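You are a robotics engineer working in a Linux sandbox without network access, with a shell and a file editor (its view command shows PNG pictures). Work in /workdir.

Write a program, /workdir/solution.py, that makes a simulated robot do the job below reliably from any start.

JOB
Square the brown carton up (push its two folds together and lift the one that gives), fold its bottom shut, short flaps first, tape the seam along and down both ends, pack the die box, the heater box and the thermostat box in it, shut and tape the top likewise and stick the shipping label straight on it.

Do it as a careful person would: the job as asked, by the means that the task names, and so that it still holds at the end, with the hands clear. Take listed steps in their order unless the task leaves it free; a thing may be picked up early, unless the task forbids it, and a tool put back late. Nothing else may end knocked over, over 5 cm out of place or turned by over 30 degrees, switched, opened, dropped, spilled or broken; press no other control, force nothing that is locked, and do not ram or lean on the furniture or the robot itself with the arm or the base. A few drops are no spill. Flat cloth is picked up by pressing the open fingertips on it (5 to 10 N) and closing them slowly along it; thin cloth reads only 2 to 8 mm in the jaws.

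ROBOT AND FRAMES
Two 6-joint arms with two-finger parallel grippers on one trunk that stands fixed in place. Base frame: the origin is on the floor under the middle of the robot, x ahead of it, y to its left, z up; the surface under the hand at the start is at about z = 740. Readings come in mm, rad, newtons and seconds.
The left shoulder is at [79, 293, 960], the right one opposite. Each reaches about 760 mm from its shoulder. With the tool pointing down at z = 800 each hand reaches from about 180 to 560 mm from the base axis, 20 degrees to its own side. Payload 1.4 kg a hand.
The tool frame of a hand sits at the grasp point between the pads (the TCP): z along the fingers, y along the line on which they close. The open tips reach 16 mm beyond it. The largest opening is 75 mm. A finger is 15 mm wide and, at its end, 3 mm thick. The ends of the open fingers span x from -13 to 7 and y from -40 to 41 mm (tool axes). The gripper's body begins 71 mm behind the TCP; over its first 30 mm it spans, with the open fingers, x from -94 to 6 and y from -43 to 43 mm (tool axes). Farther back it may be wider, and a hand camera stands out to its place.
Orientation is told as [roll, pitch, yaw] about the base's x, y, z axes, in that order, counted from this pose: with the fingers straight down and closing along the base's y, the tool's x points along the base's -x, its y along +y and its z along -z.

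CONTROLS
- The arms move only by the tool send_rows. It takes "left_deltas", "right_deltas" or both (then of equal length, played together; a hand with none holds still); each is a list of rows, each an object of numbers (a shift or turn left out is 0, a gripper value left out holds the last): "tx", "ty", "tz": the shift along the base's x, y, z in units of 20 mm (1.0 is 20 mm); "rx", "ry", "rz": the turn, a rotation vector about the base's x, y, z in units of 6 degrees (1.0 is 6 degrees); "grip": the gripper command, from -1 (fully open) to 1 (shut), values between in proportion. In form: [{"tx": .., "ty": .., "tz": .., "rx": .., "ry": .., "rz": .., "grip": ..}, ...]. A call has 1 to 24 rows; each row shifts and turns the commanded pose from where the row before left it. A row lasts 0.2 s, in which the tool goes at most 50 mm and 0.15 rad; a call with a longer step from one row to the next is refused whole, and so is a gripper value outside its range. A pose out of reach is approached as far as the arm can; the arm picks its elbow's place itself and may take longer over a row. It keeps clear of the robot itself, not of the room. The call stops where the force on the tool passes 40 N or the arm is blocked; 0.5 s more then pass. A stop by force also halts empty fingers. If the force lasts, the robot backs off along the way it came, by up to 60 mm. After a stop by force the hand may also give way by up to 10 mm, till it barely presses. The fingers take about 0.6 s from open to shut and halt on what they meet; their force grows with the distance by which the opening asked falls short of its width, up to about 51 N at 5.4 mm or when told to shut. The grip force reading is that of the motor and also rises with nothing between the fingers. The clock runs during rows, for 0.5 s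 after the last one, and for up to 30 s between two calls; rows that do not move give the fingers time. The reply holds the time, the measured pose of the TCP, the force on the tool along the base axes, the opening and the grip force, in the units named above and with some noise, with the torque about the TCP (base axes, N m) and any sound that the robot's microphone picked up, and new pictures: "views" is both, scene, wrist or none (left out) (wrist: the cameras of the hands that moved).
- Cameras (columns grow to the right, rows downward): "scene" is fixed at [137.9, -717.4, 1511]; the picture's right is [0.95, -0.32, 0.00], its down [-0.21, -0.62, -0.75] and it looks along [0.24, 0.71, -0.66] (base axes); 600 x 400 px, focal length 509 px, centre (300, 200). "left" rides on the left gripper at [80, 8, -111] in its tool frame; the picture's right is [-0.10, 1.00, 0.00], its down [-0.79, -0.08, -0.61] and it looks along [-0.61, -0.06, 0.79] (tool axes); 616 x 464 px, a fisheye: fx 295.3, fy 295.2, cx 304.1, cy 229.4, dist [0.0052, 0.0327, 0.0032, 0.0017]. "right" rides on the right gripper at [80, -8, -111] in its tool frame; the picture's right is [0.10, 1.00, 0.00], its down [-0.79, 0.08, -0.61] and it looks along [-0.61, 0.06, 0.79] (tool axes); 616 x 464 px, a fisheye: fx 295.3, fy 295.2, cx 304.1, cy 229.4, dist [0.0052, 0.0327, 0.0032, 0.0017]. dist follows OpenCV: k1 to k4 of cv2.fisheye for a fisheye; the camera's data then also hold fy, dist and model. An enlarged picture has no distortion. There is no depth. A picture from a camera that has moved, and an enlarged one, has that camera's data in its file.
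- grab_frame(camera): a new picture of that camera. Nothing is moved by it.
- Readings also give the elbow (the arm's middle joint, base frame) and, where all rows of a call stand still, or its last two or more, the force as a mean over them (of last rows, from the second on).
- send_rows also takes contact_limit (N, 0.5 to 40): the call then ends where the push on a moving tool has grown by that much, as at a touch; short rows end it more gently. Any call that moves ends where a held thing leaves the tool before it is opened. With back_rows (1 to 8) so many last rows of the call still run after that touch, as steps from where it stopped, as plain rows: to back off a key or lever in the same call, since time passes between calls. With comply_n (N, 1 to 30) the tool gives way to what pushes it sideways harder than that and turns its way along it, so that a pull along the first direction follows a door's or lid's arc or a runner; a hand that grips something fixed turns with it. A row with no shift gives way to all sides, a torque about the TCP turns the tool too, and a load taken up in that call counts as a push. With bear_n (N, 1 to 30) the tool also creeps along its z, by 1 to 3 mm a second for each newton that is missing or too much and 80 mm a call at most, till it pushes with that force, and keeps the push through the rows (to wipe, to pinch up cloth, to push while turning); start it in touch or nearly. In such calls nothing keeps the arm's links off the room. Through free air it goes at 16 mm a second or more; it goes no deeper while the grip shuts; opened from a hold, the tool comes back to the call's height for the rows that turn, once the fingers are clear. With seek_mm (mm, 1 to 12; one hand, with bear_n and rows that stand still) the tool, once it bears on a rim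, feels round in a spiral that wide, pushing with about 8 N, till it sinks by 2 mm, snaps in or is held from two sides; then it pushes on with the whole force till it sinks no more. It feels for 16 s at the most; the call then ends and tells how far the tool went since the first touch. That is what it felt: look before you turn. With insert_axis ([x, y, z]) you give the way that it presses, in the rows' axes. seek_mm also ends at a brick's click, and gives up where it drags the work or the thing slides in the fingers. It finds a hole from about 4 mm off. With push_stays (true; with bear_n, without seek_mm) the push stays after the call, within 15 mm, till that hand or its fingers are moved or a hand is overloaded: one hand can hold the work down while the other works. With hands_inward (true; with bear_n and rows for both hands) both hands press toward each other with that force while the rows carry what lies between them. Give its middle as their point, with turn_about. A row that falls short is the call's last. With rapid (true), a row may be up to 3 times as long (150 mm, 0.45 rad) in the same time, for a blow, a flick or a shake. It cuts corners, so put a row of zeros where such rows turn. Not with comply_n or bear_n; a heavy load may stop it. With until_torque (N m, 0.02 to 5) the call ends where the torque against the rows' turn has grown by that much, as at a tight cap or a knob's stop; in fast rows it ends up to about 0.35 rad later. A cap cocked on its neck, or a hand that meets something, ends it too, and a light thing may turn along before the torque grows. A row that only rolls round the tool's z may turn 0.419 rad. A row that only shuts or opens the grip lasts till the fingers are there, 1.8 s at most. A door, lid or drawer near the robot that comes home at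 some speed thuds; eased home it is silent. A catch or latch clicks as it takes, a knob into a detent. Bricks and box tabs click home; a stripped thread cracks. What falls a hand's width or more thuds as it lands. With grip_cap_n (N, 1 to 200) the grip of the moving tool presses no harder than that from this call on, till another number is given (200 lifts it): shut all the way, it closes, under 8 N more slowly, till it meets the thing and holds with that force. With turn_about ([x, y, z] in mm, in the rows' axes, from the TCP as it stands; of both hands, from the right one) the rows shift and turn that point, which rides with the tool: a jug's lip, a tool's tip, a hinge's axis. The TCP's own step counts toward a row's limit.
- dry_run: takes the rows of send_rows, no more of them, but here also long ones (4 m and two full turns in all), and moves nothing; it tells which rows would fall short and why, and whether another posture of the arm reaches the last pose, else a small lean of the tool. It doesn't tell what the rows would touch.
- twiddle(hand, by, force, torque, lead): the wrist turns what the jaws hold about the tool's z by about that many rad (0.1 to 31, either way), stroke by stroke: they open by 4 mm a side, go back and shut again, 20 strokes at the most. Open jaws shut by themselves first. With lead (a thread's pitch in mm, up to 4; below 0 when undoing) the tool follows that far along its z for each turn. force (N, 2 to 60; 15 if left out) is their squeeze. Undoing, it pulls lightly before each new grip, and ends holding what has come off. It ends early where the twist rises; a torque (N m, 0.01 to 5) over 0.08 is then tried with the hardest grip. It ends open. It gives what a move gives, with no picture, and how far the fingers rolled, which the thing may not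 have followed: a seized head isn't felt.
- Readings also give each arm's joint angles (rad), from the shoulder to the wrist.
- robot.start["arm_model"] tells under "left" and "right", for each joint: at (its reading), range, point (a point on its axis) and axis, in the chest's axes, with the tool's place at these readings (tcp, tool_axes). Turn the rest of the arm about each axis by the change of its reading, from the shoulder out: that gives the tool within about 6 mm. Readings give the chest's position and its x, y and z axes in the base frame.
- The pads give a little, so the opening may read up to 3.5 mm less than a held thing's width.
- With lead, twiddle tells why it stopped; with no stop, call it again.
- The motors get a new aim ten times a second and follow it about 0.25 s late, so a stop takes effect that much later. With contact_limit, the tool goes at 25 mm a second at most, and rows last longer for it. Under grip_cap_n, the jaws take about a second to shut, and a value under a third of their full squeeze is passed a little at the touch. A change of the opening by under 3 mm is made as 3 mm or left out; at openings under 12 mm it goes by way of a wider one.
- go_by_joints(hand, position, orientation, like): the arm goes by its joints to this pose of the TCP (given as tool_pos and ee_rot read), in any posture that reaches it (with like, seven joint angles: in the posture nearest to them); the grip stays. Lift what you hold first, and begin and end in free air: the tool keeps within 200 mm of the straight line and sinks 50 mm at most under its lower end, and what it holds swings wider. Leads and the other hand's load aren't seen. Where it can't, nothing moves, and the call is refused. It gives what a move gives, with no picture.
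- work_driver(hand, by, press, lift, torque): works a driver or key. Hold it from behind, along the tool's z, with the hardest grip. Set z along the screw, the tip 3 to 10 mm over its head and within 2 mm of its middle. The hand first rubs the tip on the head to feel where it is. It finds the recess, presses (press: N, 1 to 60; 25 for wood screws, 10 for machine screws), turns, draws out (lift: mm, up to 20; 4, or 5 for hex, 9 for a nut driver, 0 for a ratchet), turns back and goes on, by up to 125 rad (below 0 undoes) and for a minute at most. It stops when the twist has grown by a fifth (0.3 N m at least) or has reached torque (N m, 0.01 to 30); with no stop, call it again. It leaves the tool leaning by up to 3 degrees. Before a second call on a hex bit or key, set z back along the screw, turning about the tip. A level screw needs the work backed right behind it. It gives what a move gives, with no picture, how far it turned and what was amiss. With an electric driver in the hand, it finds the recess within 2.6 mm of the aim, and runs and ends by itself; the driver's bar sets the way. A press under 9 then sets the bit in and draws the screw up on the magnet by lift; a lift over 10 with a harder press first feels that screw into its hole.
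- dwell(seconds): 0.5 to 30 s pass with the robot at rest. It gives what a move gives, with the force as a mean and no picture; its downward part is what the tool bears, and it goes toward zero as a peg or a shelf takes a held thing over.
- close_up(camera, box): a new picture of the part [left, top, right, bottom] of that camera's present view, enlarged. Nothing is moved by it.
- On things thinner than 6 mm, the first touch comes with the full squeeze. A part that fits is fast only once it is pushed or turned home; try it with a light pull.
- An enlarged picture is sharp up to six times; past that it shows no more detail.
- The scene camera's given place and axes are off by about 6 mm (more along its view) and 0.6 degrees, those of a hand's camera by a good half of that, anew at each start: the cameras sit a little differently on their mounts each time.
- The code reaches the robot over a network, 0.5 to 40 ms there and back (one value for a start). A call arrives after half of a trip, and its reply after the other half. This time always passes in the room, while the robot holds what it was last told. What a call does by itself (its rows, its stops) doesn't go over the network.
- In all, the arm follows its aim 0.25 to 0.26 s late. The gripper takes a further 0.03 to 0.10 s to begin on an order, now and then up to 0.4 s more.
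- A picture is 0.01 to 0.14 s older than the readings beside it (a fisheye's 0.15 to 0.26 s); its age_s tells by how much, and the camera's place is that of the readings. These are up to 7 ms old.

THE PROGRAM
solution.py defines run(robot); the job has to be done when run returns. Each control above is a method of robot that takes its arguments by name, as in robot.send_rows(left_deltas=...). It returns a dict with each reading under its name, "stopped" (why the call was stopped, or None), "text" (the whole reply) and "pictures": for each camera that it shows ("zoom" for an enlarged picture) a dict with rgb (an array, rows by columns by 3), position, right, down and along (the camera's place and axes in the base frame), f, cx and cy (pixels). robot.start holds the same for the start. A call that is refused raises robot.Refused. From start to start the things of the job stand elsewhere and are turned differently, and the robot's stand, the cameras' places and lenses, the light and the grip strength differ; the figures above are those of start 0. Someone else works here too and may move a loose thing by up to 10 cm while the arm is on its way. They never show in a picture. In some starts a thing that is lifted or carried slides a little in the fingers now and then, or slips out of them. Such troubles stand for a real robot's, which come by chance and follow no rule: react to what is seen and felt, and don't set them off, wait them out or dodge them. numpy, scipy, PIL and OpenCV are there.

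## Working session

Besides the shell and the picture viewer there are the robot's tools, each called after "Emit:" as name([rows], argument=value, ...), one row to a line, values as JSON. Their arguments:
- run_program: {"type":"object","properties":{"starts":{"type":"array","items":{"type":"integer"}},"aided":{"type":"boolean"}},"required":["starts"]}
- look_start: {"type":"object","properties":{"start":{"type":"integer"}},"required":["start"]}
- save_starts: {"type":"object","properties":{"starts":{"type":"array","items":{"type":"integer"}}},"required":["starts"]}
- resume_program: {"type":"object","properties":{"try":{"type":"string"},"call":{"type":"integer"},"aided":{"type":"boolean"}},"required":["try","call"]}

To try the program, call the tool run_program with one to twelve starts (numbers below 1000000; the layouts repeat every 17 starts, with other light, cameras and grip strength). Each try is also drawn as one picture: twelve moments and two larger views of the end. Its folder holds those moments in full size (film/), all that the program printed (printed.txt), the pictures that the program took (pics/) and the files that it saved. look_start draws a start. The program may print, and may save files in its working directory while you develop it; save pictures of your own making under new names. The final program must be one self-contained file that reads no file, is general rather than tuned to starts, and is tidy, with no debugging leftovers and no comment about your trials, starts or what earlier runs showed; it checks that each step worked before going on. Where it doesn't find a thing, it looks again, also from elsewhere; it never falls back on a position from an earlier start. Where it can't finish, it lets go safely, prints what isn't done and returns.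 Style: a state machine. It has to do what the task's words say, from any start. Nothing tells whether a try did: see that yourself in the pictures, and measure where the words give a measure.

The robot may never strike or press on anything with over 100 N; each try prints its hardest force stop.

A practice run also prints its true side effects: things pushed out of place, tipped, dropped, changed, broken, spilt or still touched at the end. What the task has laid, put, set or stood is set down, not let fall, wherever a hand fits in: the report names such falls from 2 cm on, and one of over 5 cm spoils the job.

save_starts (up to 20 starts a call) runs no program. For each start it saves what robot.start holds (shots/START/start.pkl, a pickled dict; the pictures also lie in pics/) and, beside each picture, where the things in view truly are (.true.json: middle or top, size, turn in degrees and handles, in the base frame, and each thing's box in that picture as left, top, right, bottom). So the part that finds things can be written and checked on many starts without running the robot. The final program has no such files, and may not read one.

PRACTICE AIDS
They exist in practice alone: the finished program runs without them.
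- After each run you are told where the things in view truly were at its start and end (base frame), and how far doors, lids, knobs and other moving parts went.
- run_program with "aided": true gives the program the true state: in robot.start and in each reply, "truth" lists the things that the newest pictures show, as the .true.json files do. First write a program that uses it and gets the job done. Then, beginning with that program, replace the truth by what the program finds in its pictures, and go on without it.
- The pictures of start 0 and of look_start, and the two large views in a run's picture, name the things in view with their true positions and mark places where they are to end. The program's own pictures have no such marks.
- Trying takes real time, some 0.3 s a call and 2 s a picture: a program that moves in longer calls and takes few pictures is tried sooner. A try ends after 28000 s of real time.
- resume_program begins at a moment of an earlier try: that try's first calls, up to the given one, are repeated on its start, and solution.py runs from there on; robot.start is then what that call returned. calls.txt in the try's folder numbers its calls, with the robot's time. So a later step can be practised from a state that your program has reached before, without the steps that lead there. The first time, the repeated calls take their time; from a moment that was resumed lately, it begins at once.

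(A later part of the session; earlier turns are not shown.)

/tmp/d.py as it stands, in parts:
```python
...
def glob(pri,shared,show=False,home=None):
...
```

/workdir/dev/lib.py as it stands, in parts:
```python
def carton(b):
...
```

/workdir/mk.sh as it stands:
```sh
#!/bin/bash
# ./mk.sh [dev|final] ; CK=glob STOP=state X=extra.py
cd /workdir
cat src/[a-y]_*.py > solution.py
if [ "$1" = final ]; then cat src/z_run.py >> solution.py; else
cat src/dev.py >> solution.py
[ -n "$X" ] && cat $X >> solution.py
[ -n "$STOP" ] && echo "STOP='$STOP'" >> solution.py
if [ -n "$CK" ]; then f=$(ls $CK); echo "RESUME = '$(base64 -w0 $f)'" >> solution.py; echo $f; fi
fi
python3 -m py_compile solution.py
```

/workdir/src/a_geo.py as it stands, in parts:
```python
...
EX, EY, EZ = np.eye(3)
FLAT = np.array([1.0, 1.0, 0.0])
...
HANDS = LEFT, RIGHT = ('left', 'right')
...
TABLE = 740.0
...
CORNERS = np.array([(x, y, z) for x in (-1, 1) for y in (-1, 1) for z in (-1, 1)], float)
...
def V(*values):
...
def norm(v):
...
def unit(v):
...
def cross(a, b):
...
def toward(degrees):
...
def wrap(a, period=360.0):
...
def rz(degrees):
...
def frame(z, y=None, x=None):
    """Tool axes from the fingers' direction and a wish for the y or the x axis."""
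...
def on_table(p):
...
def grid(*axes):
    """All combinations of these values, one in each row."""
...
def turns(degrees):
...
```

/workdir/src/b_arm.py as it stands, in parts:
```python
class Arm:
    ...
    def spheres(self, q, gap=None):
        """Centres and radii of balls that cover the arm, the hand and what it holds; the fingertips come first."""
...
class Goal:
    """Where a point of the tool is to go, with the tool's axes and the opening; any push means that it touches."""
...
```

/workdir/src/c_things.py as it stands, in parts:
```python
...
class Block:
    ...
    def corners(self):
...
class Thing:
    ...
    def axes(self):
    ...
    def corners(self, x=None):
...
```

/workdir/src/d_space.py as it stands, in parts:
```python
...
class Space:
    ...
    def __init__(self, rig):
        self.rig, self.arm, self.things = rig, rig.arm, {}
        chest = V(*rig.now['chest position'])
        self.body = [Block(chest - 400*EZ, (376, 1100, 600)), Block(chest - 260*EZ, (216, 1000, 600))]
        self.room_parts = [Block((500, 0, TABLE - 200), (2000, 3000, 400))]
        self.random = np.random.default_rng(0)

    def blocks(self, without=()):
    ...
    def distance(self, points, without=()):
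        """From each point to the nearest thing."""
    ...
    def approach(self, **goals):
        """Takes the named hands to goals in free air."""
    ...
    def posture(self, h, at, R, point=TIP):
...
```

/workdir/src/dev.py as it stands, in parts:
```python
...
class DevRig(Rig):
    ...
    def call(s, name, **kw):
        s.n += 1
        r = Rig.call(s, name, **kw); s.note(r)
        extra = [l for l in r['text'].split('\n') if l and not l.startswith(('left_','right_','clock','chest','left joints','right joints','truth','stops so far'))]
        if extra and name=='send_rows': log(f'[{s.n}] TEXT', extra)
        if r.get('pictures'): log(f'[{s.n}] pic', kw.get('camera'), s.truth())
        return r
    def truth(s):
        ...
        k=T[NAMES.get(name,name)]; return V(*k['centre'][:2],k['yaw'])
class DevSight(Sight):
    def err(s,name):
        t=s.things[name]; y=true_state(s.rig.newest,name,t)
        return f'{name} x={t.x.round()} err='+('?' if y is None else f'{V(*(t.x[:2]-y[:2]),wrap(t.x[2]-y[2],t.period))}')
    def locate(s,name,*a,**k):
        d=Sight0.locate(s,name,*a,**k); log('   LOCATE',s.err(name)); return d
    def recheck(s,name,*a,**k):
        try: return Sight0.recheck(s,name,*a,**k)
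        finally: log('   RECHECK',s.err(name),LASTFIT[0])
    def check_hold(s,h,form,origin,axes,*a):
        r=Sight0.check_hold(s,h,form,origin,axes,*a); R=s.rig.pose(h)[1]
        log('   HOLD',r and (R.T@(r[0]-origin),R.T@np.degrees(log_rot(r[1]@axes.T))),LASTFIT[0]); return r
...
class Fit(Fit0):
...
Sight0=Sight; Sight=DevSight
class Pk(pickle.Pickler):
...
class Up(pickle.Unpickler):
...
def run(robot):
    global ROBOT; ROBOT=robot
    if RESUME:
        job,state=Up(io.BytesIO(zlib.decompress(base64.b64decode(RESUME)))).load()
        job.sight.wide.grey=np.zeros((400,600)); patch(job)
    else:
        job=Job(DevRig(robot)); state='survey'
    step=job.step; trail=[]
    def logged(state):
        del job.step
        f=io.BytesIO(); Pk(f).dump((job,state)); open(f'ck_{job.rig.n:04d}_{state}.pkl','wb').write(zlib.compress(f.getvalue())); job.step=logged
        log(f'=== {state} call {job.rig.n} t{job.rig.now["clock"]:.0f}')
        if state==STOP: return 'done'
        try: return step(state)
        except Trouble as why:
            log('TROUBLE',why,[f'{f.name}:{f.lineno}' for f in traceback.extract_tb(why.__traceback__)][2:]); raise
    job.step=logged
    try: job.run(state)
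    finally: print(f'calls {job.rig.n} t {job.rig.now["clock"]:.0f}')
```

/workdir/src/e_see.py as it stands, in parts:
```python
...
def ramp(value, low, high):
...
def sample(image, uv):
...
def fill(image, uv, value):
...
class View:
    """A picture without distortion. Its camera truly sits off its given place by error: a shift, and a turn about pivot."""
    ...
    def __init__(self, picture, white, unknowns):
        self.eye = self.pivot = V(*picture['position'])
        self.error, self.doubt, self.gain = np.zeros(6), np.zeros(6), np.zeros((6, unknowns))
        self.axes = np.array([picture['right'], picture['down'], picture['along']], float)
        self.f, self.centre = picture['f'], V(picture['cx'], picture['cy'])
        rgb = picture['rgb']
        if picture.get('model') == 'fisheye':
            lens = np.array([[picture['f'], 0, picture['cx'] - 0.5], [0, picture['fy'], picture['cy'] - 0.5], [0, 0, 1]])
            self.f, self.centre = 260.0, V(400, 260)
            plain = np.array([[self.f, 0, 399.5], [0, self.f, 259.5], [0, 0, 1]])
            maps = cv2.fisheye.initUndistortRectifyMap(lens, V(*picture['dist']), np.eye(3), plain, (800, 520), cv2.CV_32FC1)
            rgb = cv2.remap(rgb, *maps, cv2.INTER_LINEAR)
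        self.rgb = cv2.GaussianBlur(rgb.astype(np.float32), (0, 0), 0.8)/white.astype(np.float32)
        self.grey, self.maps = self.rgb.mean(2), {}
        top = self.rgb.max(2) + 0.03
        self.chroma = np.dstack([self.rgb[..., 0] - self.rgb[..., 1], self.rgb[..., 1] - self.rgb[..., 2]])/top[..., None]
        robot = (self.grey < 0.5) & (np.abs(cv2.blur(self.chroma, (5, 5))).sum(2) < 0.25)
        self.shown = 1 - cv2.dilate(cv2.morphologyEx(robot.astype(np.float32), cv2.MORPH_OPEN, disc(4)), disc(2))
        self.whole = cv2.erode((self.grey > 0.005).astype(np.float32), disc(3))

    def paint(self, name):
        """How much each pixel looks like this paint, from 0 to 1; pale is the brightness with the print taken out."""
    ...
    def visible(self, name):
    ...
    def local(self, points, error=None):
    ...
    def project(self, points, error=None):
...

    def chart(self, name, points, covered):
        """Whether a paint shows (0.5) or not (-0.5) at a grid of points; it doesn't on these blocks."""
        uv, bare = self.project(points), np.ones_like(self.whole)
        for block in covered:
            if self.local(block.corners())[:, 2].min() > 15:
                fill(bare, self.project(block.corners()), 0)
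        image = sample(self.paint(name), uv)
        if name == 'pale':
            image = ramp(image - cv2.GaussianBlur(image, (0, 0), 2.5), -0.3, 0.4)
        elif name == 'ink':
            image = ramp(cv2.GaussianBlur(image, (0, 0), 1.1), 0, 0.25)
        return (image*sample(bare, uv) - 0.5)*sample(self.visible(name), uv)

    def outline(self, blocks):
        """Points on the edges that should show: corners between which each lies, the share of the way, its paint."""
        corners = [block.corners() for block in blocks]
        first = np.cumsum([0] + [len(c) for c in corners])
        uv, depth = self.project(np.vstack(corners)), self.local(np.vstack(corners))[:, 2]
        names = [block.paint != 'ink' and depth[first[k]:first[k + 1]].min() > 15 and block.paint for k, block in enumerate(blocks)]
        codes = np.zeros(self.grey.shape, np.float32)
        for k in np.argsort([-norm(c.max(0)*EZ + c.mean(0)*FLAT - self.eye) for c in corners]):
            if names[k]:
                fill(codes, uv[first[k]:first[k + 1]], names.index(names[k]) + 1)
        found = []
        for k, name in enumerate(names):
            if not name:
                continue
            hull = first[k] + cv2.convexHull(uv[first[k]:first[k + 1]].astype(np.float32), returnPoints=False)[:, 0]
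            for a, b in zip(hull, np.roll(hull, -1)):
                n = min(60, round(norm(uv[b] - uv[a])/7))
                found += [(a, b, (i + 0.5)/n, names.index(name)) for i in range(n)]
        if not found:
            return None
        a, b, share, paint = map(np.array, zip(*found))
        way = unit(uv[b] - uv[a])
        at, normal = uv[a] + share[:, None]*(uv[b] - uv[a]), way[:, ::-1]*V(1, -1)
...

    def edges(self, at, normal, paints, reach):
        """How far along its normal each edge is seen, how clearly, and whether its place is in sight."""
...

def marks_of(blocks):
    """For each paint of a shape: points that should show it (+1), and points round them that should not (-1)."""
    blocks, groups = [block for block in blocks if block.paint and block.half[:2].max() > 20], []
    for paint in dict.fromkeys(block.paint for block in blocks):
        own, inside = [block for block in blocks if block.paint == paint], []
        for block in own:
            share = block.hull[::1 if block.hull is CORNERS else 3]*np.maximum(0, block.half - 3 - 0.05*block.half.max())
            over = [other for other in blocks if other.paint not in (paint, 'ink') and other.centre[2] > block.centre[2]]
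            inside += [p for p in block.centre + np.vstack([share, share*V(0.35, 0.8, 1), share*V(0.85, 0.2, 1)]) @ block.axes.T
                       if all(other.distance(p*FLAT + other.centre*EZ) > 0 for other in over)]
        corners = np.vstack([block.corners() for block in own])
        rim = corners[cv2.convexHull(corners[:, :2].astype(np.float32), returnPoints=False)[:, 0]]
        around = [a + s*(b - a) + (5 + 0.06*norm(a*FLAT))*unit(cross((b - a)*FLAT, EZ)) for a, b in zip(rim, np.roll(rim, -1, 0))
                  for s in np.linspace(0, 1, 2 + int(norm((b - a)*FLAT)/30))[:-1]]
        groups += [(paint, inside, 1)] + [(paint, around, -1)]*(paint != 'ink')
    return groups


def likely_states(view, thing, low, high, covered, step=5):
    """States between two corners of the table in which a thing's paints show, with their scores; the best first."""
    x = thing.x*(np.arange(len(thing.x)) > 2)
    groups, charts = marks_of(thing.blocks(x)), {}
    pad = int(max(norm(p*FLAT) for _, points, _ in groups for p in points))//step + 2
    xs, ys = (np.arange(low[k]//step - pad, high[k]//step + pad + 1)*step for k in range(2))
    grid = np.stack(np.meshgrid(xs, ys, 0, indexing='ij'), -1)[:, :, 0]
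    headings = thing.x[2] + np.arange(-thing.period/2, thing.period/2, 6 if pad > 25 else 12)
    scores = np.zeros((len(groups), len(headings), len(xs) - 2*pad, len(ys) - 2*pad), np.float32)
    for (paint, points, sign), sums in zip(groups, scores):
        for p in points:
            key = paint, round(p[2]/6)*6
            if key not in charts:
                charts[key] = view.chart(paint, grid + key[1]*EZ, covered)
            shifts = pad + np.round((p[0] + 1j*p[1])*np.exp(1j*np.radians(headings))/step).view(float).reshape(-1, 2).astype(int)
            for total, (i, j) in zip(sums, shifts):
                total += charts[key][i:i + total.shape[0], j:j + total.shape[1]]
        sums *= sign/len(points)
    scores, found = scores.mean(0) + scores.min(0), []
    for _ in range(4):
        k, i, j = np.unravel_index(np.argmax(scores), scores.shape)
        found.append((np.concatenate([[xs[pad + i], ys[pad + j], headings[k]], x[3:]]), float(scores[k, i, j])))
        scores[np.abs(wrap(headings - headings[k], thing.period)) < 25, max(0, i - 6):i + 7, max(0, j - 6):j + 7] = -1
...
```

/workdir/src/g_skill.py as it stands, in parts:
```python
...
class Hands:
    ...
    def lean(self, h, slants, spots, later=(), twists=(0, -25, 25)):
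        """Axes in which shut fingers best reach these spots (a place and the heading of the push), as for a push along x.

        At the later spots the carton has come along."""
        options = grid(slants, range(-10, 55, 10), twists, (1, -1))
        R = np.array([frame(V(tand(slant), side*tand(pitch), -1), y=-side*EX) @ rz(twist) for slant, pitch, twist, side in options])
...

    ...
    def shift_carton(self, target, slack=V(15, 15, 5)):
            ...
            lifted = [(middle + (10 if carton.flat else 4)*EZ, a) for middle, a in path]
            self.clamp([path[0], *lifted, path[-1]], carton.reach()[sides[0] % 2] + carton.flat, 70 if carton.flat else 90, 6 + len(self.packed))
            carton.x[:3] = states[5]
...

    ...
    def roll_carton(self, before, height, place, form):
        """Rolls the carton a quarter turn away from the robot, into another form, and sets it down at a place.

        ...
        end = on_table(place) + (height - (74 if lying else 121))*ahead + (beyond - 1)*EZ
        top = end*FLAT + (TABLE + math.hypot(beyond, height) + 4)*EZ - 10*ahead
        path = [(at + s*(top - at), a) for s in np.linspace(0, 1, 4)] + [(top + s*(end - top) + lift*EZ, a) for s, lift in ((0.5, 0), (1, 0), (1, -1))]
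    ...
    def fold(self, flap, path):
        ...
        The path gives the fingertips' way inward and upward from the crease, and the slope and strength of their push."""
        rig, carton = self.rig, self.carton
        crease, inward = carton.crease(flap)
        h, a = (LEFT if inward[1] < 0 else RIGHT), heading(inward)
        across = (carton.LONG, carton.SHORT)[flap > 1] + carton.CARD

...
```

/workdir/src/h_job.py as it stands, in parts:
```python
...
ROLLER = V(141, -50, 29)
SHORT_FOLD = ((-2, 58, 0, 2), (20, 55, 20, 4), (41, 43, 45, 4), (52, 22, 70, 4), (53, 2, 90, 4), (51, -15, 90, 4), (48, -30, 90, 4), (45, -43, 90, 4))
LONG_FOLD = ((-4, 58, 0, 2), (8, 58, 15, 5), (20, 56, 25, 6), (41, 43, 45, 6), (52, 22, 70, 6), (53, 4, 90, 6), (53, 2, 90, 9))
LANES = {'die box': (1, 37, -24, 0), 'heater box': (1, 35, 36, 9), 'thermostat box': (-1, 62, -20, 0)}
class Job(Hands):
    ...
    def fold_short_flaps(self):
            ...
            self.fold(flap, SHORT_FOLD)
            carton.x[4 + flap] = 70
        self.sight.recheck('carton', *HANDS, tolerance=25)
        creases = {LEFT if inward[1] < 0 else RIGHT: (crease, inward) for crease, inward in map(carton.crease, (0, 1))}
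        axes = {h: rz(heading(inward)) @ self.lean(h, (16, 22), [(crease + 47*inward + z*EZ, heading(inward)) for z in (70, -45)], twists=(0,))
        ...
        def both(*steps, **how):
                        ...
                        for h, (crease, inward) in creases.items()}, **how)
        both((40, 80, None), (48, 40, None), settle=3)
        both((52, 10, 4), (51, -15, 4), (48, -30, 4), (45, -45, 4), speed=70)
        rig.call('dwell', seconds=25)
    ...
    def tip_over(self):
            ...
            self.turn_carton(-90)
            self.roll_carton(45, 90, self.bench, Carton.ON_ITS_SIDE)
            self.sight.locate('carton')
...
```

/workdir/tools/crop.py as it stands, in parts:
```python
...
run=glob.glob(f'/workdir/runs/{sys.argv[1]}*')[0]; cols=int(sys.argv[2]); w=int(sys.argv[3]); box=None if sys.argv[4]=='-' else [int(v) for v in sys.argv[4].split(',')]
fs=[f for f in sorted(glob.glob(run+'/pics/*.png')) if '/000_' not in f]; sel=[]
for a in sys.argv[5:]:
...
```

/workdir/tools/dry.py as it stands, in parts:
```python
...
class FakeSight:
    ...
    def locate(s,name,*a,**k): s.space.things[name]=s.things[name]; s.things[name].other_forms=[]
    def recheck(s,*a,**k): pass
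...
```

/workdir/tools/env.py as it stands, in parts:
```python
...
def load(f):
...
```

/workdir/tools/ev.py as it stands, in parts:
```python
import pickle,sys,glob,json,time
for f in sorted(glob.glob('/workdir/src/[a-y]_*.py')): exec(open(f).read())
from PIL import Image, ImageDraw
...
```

View /tmp/m.png

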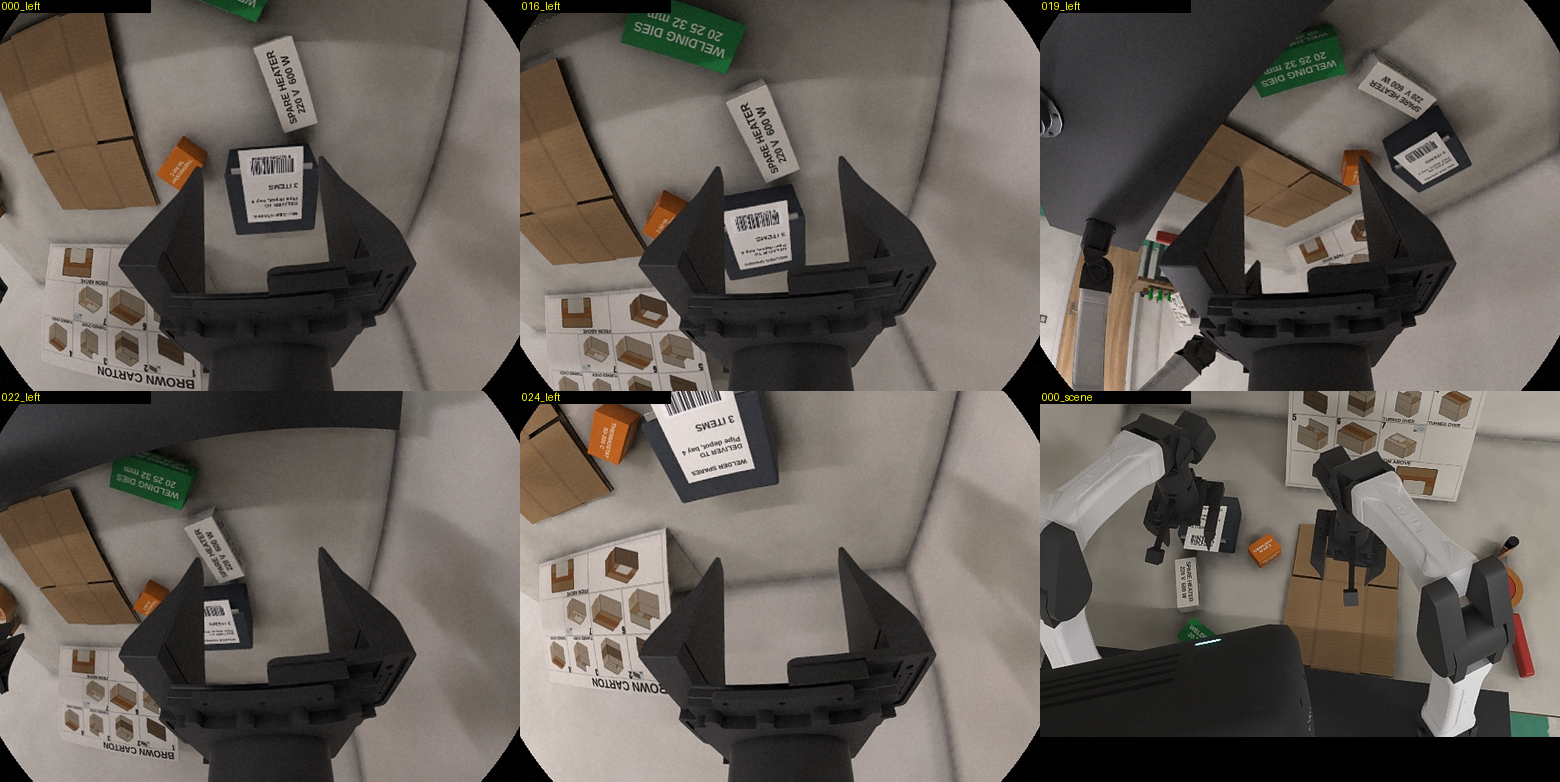

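View /tmp/m2.png

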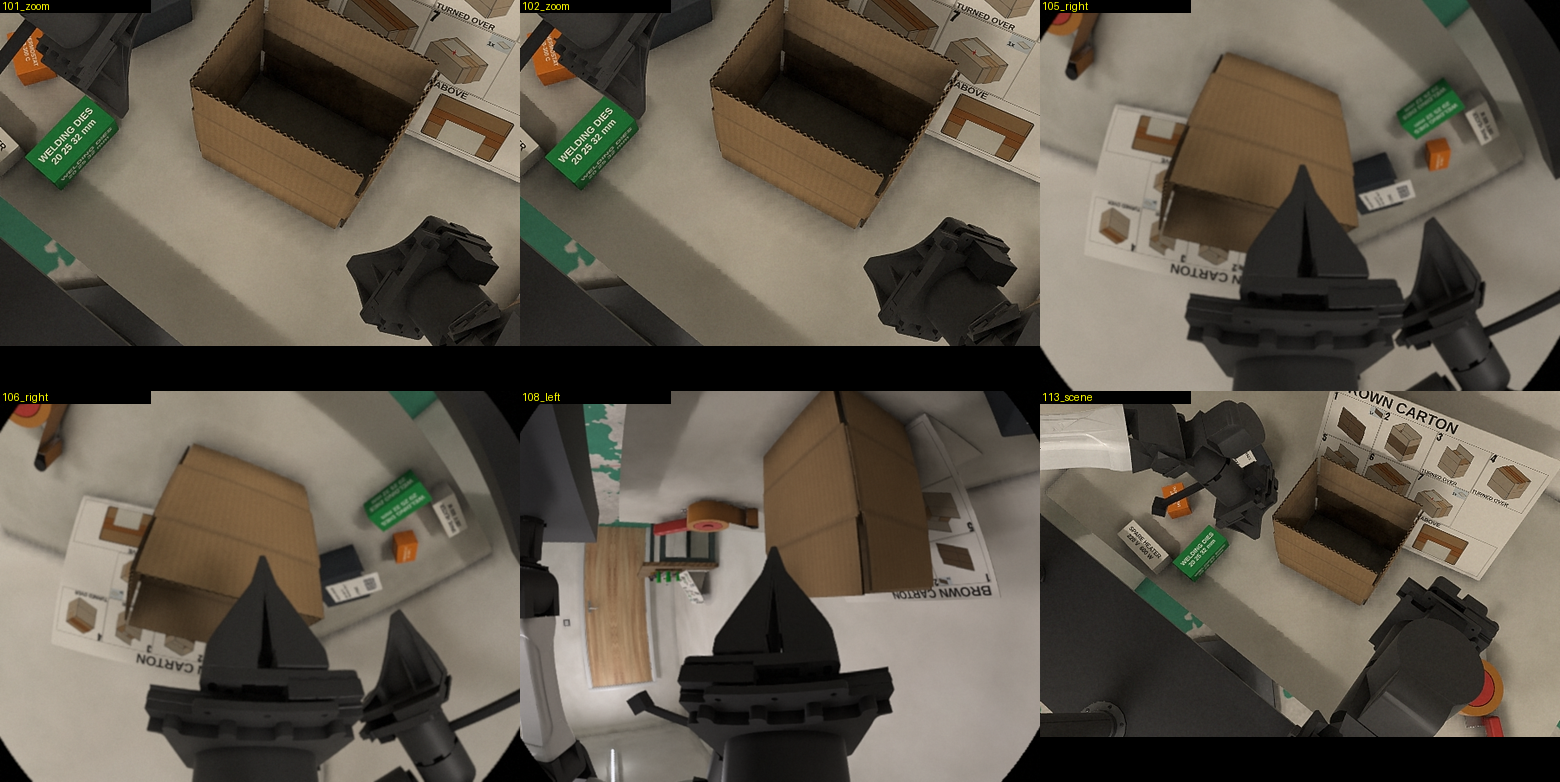

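```bash
cd /workdir && python3 - <<'E'
import re
s=open('src/dev.py').read()
s=s.replace("""class DevSight(Sight):
""","""JOB=[None]; SHOT=[0]
def dump(name,*what):
    job=JOB[0]; step=job.__dict__.pop('step',None); f=io.BytesIO(); Pk(f).dump((job,*what)); open(name,'wb').write(zlib.compress(f.getvalue()))
    if step: job.step=step
class DevSight(Sight):
    def view(s,camera,picture,*a,**k):
        if JOB[0]: SHOT[0]+=1; dump(f'sv_{SHOT[0]:03d}.pkl',camera,k)
        return Sight0.view(s,camera,picture,*a,**k)
""")
s=s.replace("log(f'[{s.n}] pic', kw.get('camera'), s.truth())","log(f'[{s.n}] pic#{SHOT[0]+1}', kw.get('camera'), s.truth())")
s=s.replace("""        del job.step
        f=io.BytesIO(); Pk(f).dump((job,state)); open(f'ck_{job.rig.n:04d}_{state}.pkl','wb').write(zlib.compress(f.getvalue())); job.step=logged
""","""        dump(f'ck_{job.rig.n:04d}_{state}.pkl',state)
""")
s=s.replace("step=job.step; trail=[]","step=job.step; JOB[0]=job")
open('src/dev.py','w').write(s)
E
cat > tools/sv.py <<'E'
# exec this; then job,view=shot('runs/064_start7',k); draw(view,blocks,out)
import glob, json, os
from PIL import Image
exec(''.join(open(f).read() for f in sorted(glob.glob('/workdir/src/[a-y]_*.py')))+open('/workdir/src/dev.py').read())
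ROBOT=None
def pic(f):
    d=json.load(open(f[:-4]+'.json')); d['rgb']=np.array(Image.open(f).convert('RGB')); return d
def unpack(f):
    r=Up(io.BytesIO(zlib.decompress(open(f,'rb').read()))).load(); r[0].sight.wide.grey=np.zeros((400,600)); return r
def files(d): return [f for f in sorted(glob.glob(d+'/pics/*.png')) if not os.path.basename(f).startswith('000')]
def shot(d,k):
    job,cam,kw=unpack(f'{d}/sv_{k:03d}.pkl'); F=files(d); n=len(glob.glob(d+'/sv_*.pkl')); f=F[len(F)-n+k-1]
    return job,Sight0.view(job.sight,cam,pic(f),**kw)
def draw(view,blocks,out=None,paint=None):
    im=np.clip(view.rgb*170,0,255) if paint is None else np.dstack([np.clip(view.paint(paint),0,1)*255]*3)
    im=(im*(0.55+0.45*view.whole[...,None])).astype(np.uint8).copy()
    o=view.outline(blocks) if blocks else None
    if o is not None:
        a,b,sh,n,p=o; uv=view.project(np.vstack([k.corners() for k in blocks])); at=uv[a]+sh[:,None]*(uv[b]-uv[a])
        off,clear,sight=view.edges(at,n,p,5)
        for q,f,c,s in zip(at,off,clear,sight): cv2.circle(im,(round(q[0]),round(q[1])),1,(0,255,0) if c>0.3 and abs(f)<2.5 else (255,0,0) if s else (0,120,255),-1)
    if out: Image.fromarray(im).save(out)
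    return im
def sheet(ims,out='/tmp/m.png',cols=3,w=520):
    ims=[cv2.resize(i,(w,w*2//3),interpolation=cv2.INTER_AREA) for i in ims]; ims+=[0*ims[0]]*(-len(ims)%cols)
    Image.fromarray(np.vstack([np.hstack(ims[i:i+cols]) for i in range(0,len(ims),cols)])).save(out)
def log(*a): pass
E
cat > /tmp/t.py <<'E'
exec(open('/workdir/tools/sv.py').read())
job,_=unpack('runs/063_start7/ck_0104_stand_up.pkl'); S=job.sight; c=job.carton
print(c.x,c.form,c.other_forms)
v=View(pic('runs/063_start7/pics/113_scene.png'),S.white['scene'],len(S.bias)); v.gain[:,:6]=np.eye(6); v.error=v.gain@S.bias
for cov in (job.space.blocks(['carton']),[]):
    for x,sc in likely_states(v,c,c.x[:2]-150,c.x[:2]+150,cov):
        f=Fit([v],[c],S.bias,S.spread,(14,8,5,3,3),[x]); print(x[:3],round(sc,2),f.states[0],round(f.match,2),round(f.sight,2))
x=c.x.copy(); x[:3]=487,-119,-90; f=Fit([v],[c],S.bias,S.spread,(14,8,5,3,3),[x]); print(f.states[0],f.match,f.sight)
sheet([draw(v,c.blocks(f.states[0])),draw(v,c.blocks(f.states[0]),paint='card')],cols=2,w=750)
job,_=unpack('runs/063_start11/ck_0030_survey.pkl'); S=job.sight
print(job.space.things.keys())
E
python3 /tmp/t.py; grep -n "TROUBLE" -B4 runs/063_start3/log.txt | head -12 | cut -c1-330
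```

```text
[ 385.  -125.   -87.2   80.7    0.     0.     0.     0. ] Form(lying=False, lower_shut=False, upper_shut=False) [Form(lying=True, lower_shut=False, upper_shut=False)]
[ 475.  -120.   -75.2] 0.19 [ 485.5 -119.5  -81.1   85.4    0.     0.     0.     0. ] 0.8 0.9
[460.  -15.  -87.2] 0.11 [467.9  -6.1 -82.1  75.3   0.    0.    0.    0. ] 0.13 0.63
[460.  -75.  -81.2] 0.11 [471.8 -71.1 -80.2  64.9   0.    0.    0.    0. ] 0.19 0.73
[ 510.  -105.   -63.2] 0.1 [ 504.  -119.1  -67.7   75.4    0.     0.     0.     0. ] 0.4 0.89
[ 455.  -120.   -69.2] 0.34 [ 479.3 -120.3  -77.    81.4    0.     0.     0.     0. ] 0.49 0.96
[ 515.  -165.    -9.2] 0.32 [ 522.3 -162.9  -12.5   76.5    0.     0.     0.     0. ] 0.15 0.92
[505.  -35.   -3.2] 0.29 [510.7 -29.6  -4.6  81.6   0.    0.    0.    0. ] 0.07 0.73
[ 475.  -145.  -177.2] 0.29 [ 477.5 -151.  -175.4   77.     0.     0.     0.     0. ] 0.32 0.97
[ 485.8 -119.5  -81.1   85.4    0.     0.     0.     0. ] 0.8000000014285714 0.8974358980933597
dict_keys(['thermostat box', 'heater box', 'carton', 'label feeder', 'tape gun'])
60-[50] t81 clamp:1194<shift_carton:1255<square_up:1576 | r [ 211 -323 763] e[-1.6 0.4 -1.6] r0 F[-2 1 0] g0
61-[50] t81 clamp:1194<shift_carton:1255<square_up:1576 | l [423 -23 764] e[-1.3 1.8 -0.5] r1 F[-0 2 1] g0 | r [ 211 -323 763] e[-1.6 0.4 -1.6] r0 F[-2 1 0] g0
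62-[51] TEXT ["right hand out of reach, approached as far as the arm can: row 4 (row 4: the arm would meet the robot's body; short by 5.0 mm and 0.0 rad)"]
63-[51] t82 clamp:1196<shift_carton:1255<square_up:1576 | l [425 -26 742] e[0 0 0] r0 F[-0 3 8] g0 | r [ 209 -321 744] e[0 0 0] r0 F[-0 -2 7] g0
64:TROUBLE the left and right hand was stopped: out of reach ['square_up:1576', 'shift_carton:1255', 'clamp:1196', 'go:1186', 'move:1891', 'move:351', 'send:386']
--
74-   RECHECK carton x=[ 316. -172. -126.    2.    0.    0.    0.    0.] err=[-4.   5.4 -0.6] m0.99 s0.37 n229
75-[60] t91 clamp:1194<shift_carton:1255<square_up:1576 | l [424 -24 766] e[-0.4 1 0.6] r0 F[0 1 1] g0 | r [ 211 -322 765] e[-0.8 1.4 -0.1] r0 F[-0 -1 2] g0
76-[61] TEXT ["right hand out of reach, approached as far as the arm can: row 4 (row 4: the arm would meet the robot's body; short by 6.0 mm and 0.0 rad)"]
77-[61] t92 clamp:1196<shift_carton:1255<square_up:1576 | l [424 -25 741] e[0 0 0] r0 F[0 3 7] g0 | r [ 210 -322 744] e[0 0 0] r0 F[ 1 -2 7] g0
78:TROUBLE the left and right hand was stopped: out of reach ['square_up:1576', 'shift_carton:1255', 'clamp:1196', 'go:1186', 'move:1891', 'move:351', 'send:386']
--
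```

View /tmp/m.png

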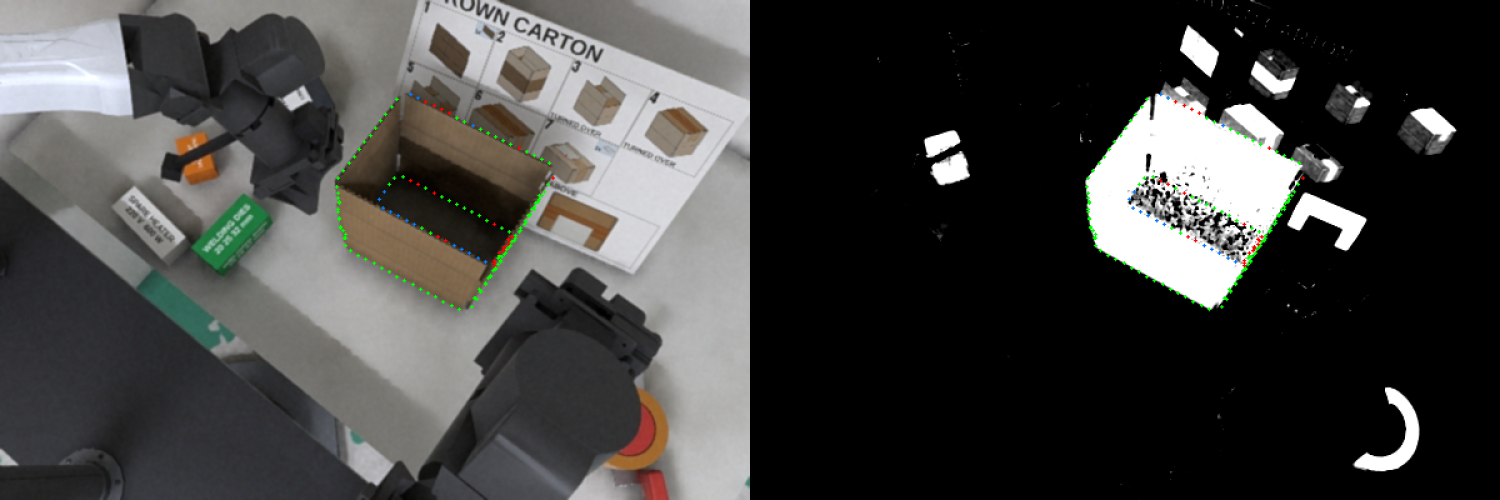

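```bash
cd /workdir && python3 - <<'E'
s=open('src/e_see.py').read()
i=s.index('def marks_of')
s=s[:i]+'''def marks_of(blocks):
    """For each paint of a shape: points that show it, and the corners of the blocks that have it."""
    blocks, groups = [block for block in blocks if block.paint and block.half[:2].max() > 20], []
    for paint in dict.fromkeys(block.paint for block in blocks):
        own, inside = [block for block in blocks if block.paint == paint], []
        for block in own:
            share = block.hull[::1 if block.hull is CORNERS else 3]*np.maximum(0, block.half - 3 - 0.05*block.half.max())
            over = [other for other in blocks if other.paint not in (paint, 'ink') and other.centre[2] > block.centre[2]]
            inside += [p for p in block.centre + np.vstack([share, share*V(0.35, 0.8, 1), share*V(0.85, 0.2, 1)]) @ block.axes.T
                       if all(other.distance(p*FLAT + other.centre*EZ) > 0 for other in over)]
        groups.append((paint, np.array(inside)[::1 + len(inside)//100], np.vstack([block.corners() for block in own])))
    return groups


def round_about(corners, back):
    """Points just outside the outline of these corners, as seen from this direction."""
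    rim = corners[cv2.convexHull((corners @ frame(back, y=EY)[:, :2]).astype(np.float32), returnPoints=False)[:, 0]]
    return np.vstack([a + np.linspace(0, 1, 2 + int(norm(b - a)/30))[:-1, None]*(b - a) + (5 + 0.06*norm(a*FLAT))*unit(cross(b - a, back))
                      for a, b in zip(rim, np.roll(rim, -1, 0))])


def likely_states(view, thing, low, high, covered, step=5):
    """States between two corners of the table in which a thing's paints show, with their scores; the best first."""
    x = thing.x*(np.arange(len(thing.x)) > 2)
    groups, charts, bare = marks_of(thing.blocks(x)), {}, view.bare(covered)
    pad = int(1.06*np.linalg.norm(thing.corners(x)*FLAT, axis=1).max())//step + 3
    xs, ys = (np.arange(low[k]//step - pad, high[k]//step + pad + 1)*step for k in range(2))
    cells, size = grid(xs, ys, (0,)).reshape(len(xs), len(ys), 3), (len(xs) - 2*pad, len(ys) - 2*pad)
    aim = view.eye + view.axes[2]*(view.eye[2] - TABLE)/max(0.3, -view.axes[2, 2])
    back = unit(view.eye - on_table(np.clip(aim[:2], low + 150, high - 150)))

    def share(paint, points):
        total = np.zeros(size, np.float32)
        for i, j, z in np.round(points/V(step, step, 6)).astype(int) + (pad, pad, 0):
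            if (paint, z) not in charts:
                charts[paint, z] = view.chart(paint, cells + 6*z*EZ, bare)
            total += charts[paint, z][i:i + size[0], j:j + size[1]]
        return total/len(points)

    def score(R):
        shares = [share(paint, inside @ R.T) for paint, inside, _ in groups]
        shares += [-share(paint, round_about(corners @ R.T, back)) for paint, _, corners in groups if paint != 'ink']
        return np.mean(shares, 0) + np.min(shares, 0)
    headings = thing.x[2] + np.arange(-thing.period/2, thing.period/2, 6 if pad > 25 else 12)
    scores, found = np.array([score(R) for R in turns(headings)]), []
    for _ in range(4):
        k, i, j = np.unravel_index(np.argmax(scores), scores.shape)
        found.append((np.concatenate([[xs[pad + i], ys[pad + j], headings[k]], x[3:]]), float(scores[k, i, j])))
        scores[np.abs(wrap(headings - headings[k], thing.period)) < 25, max(0, i - 6):i + 7, max(0, j - 6):j + 7] = -1
    return found


'''
a=s.index('    def chart('); b=s.index('    def outline(')
s=s[:a]+'''    def bare(self, blocks):
        """Marks the pixels that these blocks don't cover."""
        image = np.ones_like(self.whole)
        for block in blocks:
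            if self.local(block.corners())[:, 2].min() > 15:
                fill(image, self.project(block.corners()), 0)
        return image

    def chart(self, name, points, bare):
        """Whether a paint shows (0.5) or not (-0.5) at a grid of points; 0 where that can't be told."""
        uv = self.project(points)
        image = sample(self.paint(name), uv)
        if name == 'pale':
            image = ramp(image - cv2.GaussianBlur(image, (0, 0), 2.5), -0.3, 0.4)
        elif name == 'ink':
            image = ramp(cv2.GaussianBlur(image, (0, 0), 1.1), 0, 0.25)
        return np.minimum(image - 0.5, 0.5*sample(bare, uv))*sample(self.visible(name), uv)

'''+s[b:]
s=s.replace("robot = (self.grey < 0.5) & (np.abs(cv2.blur(self.chroma, (5, 5))).sum(2) < 0.25)","robot = (self.grey < 0.5) & (np.abs(cv2.blur(self.chroma, (5, 5))).sum(2) < 0.25) | (top < 0.2)")
open('src/e_see.py','w').write(s)
E
python3 /tmp/t.py; cat tools/ev.py | head -40; cat > /tmp/t2.py <<'E'
exec(open('/workdir/tools/sv.py').read())
import glob
f=sorted(glob.glob('runs/063_start3/ck*square*'))[0]; job,_=unpack(f); c=job.carton; c.x[:3]=316,-172,-126
mid=c.place; sp=job.space; a=-126
for h,side in job.SIDES.items():
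    spots=[(m-(171+8)*toward(a+side),a+side) for m in (mid,mid+70*EZ)]
    R=job.lean(h,(10,18),spots); R=rz(a+side)@R
    at=mid-183*toward(a+side); q=sp.posture(h,at-6*EZ,R); cs,rs=sp.arm[h].spheres(q,0); d=np.array([b.distance(cs)-rs for b in sp.body])[:,:-9]
    print(h,R.round(2).T.tolist(),d.min(1),d.argmin(1),cs[d.argmin(1)],np.degrees(q))
E
python3 /tmp/t2.py; cat /tmp/a.py | head -30
```

```text
[ 385.  -125.   -87.2   80.7    0.     0.     0.     0. ] Form(lying=False, lower_shut=False, upper_shut=False) [Form(lying=True, lower_shut=False, upper_shut=False)]
[ 490.  -120.   -75.2] 0.54 [ 485.9 -119.9  -81.2   85.1    0.     0.     0.     0. ] 0.91 0.64
[ 505.   -85.  -171.2] 0.4 [ 511.2  -91.5 -178.3   97.1    0.     0.     0.     0. ] 0.46 0.74
[ 490.   -95.  -105.2] 0.37 [ 487.4 -102.2 -100.5   86.     0.     0.     0.     0. ] 0.29 0.63
[ 510.  -105.   -45.2] 0.33 [ 496.8 -107.5  -49.    81.2    0.     0.     0.     0. ] 0.19 0.7
[ 495.  -120.   -75.2] 0.69 [ 486.1 -119.9  -81.2   85.1    0.     0.     0.     0. ] 0.91 0.64
[ 495.  -100.  -177.2] 0.49 [ 498.9  -94.4 -180.3   87.2    0.     0.     0.     0. ] 0.36 0.74
[ 480.  -100.  -141.2] 0.46 [ 478.1 -100.9 -138.5   85.6    0.     0.     0.     0. ] 0.1 0.79
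[ 520.  -100.   -39.2] 0.45 [ 510.1 -104.9  -41.    84.4    0.     0.     0.     0. ] 0.15 0.77
[ 485.8 -119.9  -81.2   85.1    0.     0.     0.     0. ] 0.9108910899911773 0.6433121041827254
dict_keys(['thermostat box', 'heater box', 'carton', 'label feeder', 'tape gun'])
import pickle,sys,glob,json,time
for f in sorted(glob.glob('/workdir/src/[a-y]_*.py')): exec(open(f).read())
from PIL import Image, ImageDraw
np.set_printoptions(precision=1,suppress=True,linewidth=200)
NAMES={'tape gun':'red tape gun','label feeder':'shipping label'}
def things_of(T):
    th={}
    for n,t in (things_of_the_job()|{'leaflet':Thing(LEAFLET)}).items():
        if n=='carton':
            if 'back wall' not in T: continue
            yaw=T['inside']['yaw'] if 'inside' in T else T['brown carton']['yaw']; t.x[:2]=V(*T['back wall']['centre'])[:2]-70*toward(yaw)[:2]; t.x[2]=yaw
        elif NAMES.get(n,n) in T: k=T[NAMES.get(n,n)]; t.x=V(*k['centre'][:2],k['yaw'])
        else: continue
        th[n]=t
    return th
def draw(view,blocks,scale=1,allp=False):
    im=Image.fromarray(np.clip(view.rgb*150*(0.6+0.4*(view.shown*view.whole)[...,None]),0,255).astype(np.uint8)); im=im.resize((int(im.width*scale),int(im.height*scale)),Image.LANCZOS); d=ImageDraw.Draw(im)
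    o=view.outline(blocks) if blocks else None
    if o is not None:
        a,b,s,n,p=o; uv=view.project(np.vstack([k.corners() for k in blocks])); at=(uv[a]+s[:,None]*(uv[b]-uv[a]))*scale
        for x,y in at: d.ellipse([x-1.3,y-1.3,x+.3,y+.3],fill=(0,255,255))
    for k in blocks:
        if not k.paint:
            uv=view.project(k.corners())*scale; h=cv2.convexHull(uv.astype(np.float32))[:,0]; d.polygon([tuple(p) for p in h],outline=(255,0,255))
    return im
def mont(ims,cols,w,out='/tmp/m.png'):
    ims=[i.resize((w,int(i.height*w/i.width)),Image.LANCZOS) for i in ims]; h=max(i.height for i in ims)
    W=Image.new('RGB',(cols*w,h*((len(ims)+cols-1)//cols)))
    for k,i in enumerate(ims): W.paste(i,((k%cols)*w,(k//cols)*h))
    W.save(out)
def start(s): return pickle.load(open(f'/workdir/shots/{s%17}/start.pkl','rb'))
def truth(s):
    th={}
    for c in ['scene','left','right']:
        for t in json.load(open(f'/workdir/shots/{s}/pics/000_{c}.true.json'))['things']: th[t['name'].replace('brown carton ','')]=t
    return th
def viewof(e,st):
    v=View(e['pic'],white_of(st['pictures'][e['cam']]),24); arms={h:Arm(h,st) for h in HANDS}
    if e['cam']=='scene': v.doubt=V(6,6,8,.01,.01,.01)
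    else: v.pivot=e['pose'][e['cam']][0]; v.doubt=V(6,6,6,.07,.07,.07)
left [[-0.8, 0.58, -0.17], [0.6, 0.78, -0.17], [0.04, -0.24, -0.97]] [138.7 218.7] [40 40] [[346.7  60.9 851.3]
 [346.7  60.9 851.3]] [37.2 65.2 57.  50.9 79.9  0.5]
right [[-0.8, 0.58, 0.17], [0.6, 0.78, 0.17], [-0.04, 0.24, -0.97]] [-0.9 13.9] [32 40] [[ 201.1 -371.2  824.8]
 [ 141.9 -300.7  882.6]] [-27.5  22.2 147.5  16.4  78.6   7.3]
import pickle,collections
exec(''.join(open(f'/workdir/src/{n}').read() for n in ('a_geo.py','b_arm.py','c_things.py','d_space.py')))
exec(open('/workdir/tools/fake.py').read())
np.set_printoptions(precision=0,suppress=True,linewidth=200)
D=pickle.load(open('runs/062_start3/probe.pkl','rb')); rig=Rig(Fake(3)); sp=Space(rig)
print(collections.Counter(('body' in t, 'in reach' in t and 'every' in t) for *_,t in D))
print([t[:230] for *_,t in D if 'every' not in t and 'body' not in t][:3]); print([t[:330] for *_,t in D if 'body' in t][:2])
rows=[]
for h,p,R,q,t in D:
    c,r=rig.arm[h].spheres(q,0); c,r=c[:-4],r[:-4]; d=sp.body.distance(c)-r; k=d.argmin()
    if 'body' in t or 'every' in t: rows.append(('body' in t,d[k],k-len(r),c[k]))
for b in (True,False):
    print(b,np.histogram([x[1] for x in rows if x[0]==b],range(-25,50,5))[0])
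print('bad with much room'); 
for x in sorted([x for x in rows if x[0]],key=lambda x:-x[1])[:25]: print(round(x[1]),x[2],x[3])
print('good with little'); 
for x in sorted([x for x in rows if not x[0]],key=lambda x:x[1])[:15]: print(round(x[1]),x[2],x[3])
print('----')
import re
S=[]
for h,p,R,q,t in D:
    if 'body' in t or 'every' in t:
        c,r=rig.arm[h].spheres(q,0); S.append((c[:-4],r[:-4],'body' in t, 'no clear' in t))
C=np.array([s[0] for s in S]); r=S[0][1]; y=np.array([s[2] for s in S]); nc=np.array([s[3] for s in S]); print((y&~nc).sum())
best=[]
for x1 in range(130,135,5):
  for z1 in range(820,1000,20):
    for x2 in range(60,140,10):
      for z2 in (960,1000,1040):
        d=np.minimum(Block((0,0,z1/2),(2*x1,1200,z1)).distance(C),Block((0,0,z2/2),(2*x2,1200,z2)).distance(C))-r
```

```bash
cd /workdir && python3 - <<'E'
def sub(f,*pairs):
    s=open(f).read()
    for a,b in pairs:
        assert s.count(a)==1,(a,s.count(a)); s=s.replace(a,b)
    open(f,'w').write(s)
open('tools/sub.py','w').write('''def sub(f,*pairs):
    f='/workdir/src/'+f; s=open(f).read()
    for a,b in pairs:
        assert s.count(a)==1,(a,s.count(a)); s=s.replace(a,b)
    open(f,'w').write(s)
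''')
sub('src/g_skill.py',
("range(-10, 55, 10), twists","range(-30, 55, 10), twists"),
("math.hypot(beyond, height) + 4)","math.hypot(beyond, height) + 18)"),
("""        rig, carton = self.rig, self.carton
        crease, inward = carton.crease(flap)
""","""        rig, carton = self.rig, self.carton
        self.sight.locate('carton')
        crease, inward = carton.crease(flap)
"""),
("70 if carton.flat else 90, 6 + len(self.packed))","*((70, 4.5) if carton.flat else (90, 6 + len(self.packed))))"))
sub('src/d_space.py',("(376, 1100, 600)","(392, 1100, 600)"))
sub('src/h_job.py',
("(53, 2, 90, 4), (51, -15, 90, 4), (48, -30, 90, 4), (45, -43, 90, 4))\nLONG","(53, 2, 90, 4), (52, -11, 90, 4))\nLONG"),
("""            carton.x[4 + flap] = 70
        self.sight.recheck('carton', *HANDS, tolerance=25)
""","""            carton.x[4 + flap] = 55
        self.sight.locate('carton')
"""),
("""        both((40, 80, None), (48, 40, None), settle=3)
        both((52, 10, 4),""","""        self.space.approach(**{h: Goal(crease + 30*inward + 90*EZ, axes[h], 0) for h, (crease, inward) in creases.items()})
        self.sight.recheck('carton', *HANDS)
        both((30, 60, None), settle=3)
        both((40, 38, 2), (52, 22, 4), (52, 5, 4),"""),
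("self.roll_carton(45, 90,","self.roll_carton(45, 100,"))
E
cat tools/dry.py | head -70; python3 tools/dry.py 7 2>&1 | tail -30 | cut -c1-220
```

```text
exec(open('/workdir/tools/lay.py').read().split("if __name__")[0]); exec(open('/workdir/tools/fake.py').read())
import collections, traceback
from multiprocessing import Pool
cv2.setNumThreads(1)
class FakeSight:
    def __init__(s,rig,space): s.things=things_of_the_job(); s.space=space
    def locate(s,name,*a,**k): s.space.things[name]=s.things[name]; s.things[name].other_forms=[]
    def recheck(s,*a,**k): pass
    def check_hold(s,*a): return None
    def shows(s,*a): return 1
    wide=type('W',(),dict(eye=V(138,-717,1511)))
Sight=FakeSight
def expect(c,o):
    if not c and ('no room' in o or 'no way' in o): raise Trouble(o)
class FRig(Rig):
    def move(s,**kw):
        Rig.move(s,**kw); J=s.job
        s.worst=min(s.worst,s.margin)
        if s.margin<4: J.note+=f' <{list(kw)[0][0]}{traceback.extract_stack()[-2].name}:{traceback.extract_stack()[-2].lineno} {s.margin:.0f}>'
        s.near=min(s.near,float(J.space.apart(s.arm[LEFT].q,s.arm[RIGHT].q)))
    def gap(s,h):
        g=Rig.gap(s,h); return s.want.get(h,0) if g<1 else g
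    def joints(s,h): return s.arm[h].q if hasattr(s.arm[h],'q') else Rig.joints(s,h)
def make(s,seed=None):
    rig=FRig(Fake(s)); rig.want={}; J=Job(rig); rig.job=J; J.failures=collections.Counter(); L=layout(s)
    if 'tape gun' not in L:
        L['tape gun']=things_of_the_job()['tape gun']; c=L['carton'].corners(); L['tape gun'].x=V(L['carton'].x[0]+30,c[:,1].min()-100,15)
    if 'leaflet' not in L: L['leaflet']=Thing(LEAFLET); L['leaflet'].x=V(max(690,L['carton'].corners()[:,0].max()+115),-170,-90)
    for n,t in L.items():
        if n in J.things: J.things[n].x=t.x; t=J.things[n]
        J.space.things[n]=t
    take=J.take
    def take2(h,name,grip):
        rig.want[h]=grip.width; J.note+=f' {name[:2]}(c{grip.cost:.0f})'*(name!='tape gun'); take(h,name,grip)
    let=J.let_go
    def let2(h,gap): rig.want[h]=0; return let(h,gap)
    J.take=take2; J.let_go=let2; J.note=''
    J.measure_table(); return J
def dry(s,stop='done',state='ready_gun'):
    J=make(s); rig=J.rig; o=f'{s}:'; pics=[]
    while state!=stop:
        rig.worst=rig.near=99; t0=time.time(); J.note=''
        try: new=getattr(J,state)()
        except Trouble as e: o+=f' [{state} TROUBLE {e} @{traceback.extract_tb(e.__traceback__)[-2].name}]'; new=stop
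        o+=f' {state[:6]}{state[-2:]}{J.note} m{rig.worst:.0f}'+(f' a{rig.near:.0f}' if rig.near<60 else '')+(f' {time.time()-t0:.0f}s' if time.time()-t0>8 else '')+';'
        if new=='square_up':
            c=Carton(); c.x[:3]=J.flat_place
            pics.append(plan_pic(J.space.things,f'{s} {J.flat_place} {J.bench}',[('blue',b) for b in c.blocks()[::3]]))
        state=new
    return o+f' t={rig.now["clock"]:.0f}',pics
if __name__=='__main__':
    ss=[int(a) for a in sys.argv[1:]] or range(17); P=[]
    for o,p in Pool(2).imap(dry,ss): print(o); P+=p
    if P: mont(P,4,432)
tape [1, 1]
tape [1, 1]
tape [1, 1]
tape [1, 1]
7: ready_un m30; make_rom m99; squareup m26; stand_up m18; fold_sps m21; fold_lps m23 a54; tape_end m24 a27; check_pe m22; tape_end m22 a27; check_pe m23; tip_over m23; stand_up m27; packck di(c0) m11; packck he(c8) m31;
```

```bash
cd /workdir && python3 tools/dry.py 7 2>&1 | tail -1 | cut -c200-; ./mk.sh; cat > tools/lg.sh <<'E'
#!/bin/bash
# lg.sh runs/NNN_startS : states, troubles, sightings
grep -E "^===|TROUBLE|LOCATE|RECHECK|HOLD|TEXT|MARGIN|REALIGN" $1/log.txt | sed -e 's/\. */ /g' -e 's/  */ /g' | cut -c1-${2:-170}
E
chmod +x tools/lg.sh
```

```text
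1; packck he(c8) m31; packck he(c0) <lpack:394 -18> <lpack:395 -11> <llet_go:245 -6> <lpack:398 -18> m-18; packck th(c0) m13; fold_sps m15; fold_lps m24 a54; tape_end m24 a27; check_pe <lgo:67 2> <lgo:67 3> <lgo:67 -2> m-2; tape_end m4 a27; check_pe m25; stick_el m16; returnun m35; returnun m90; t=866
```

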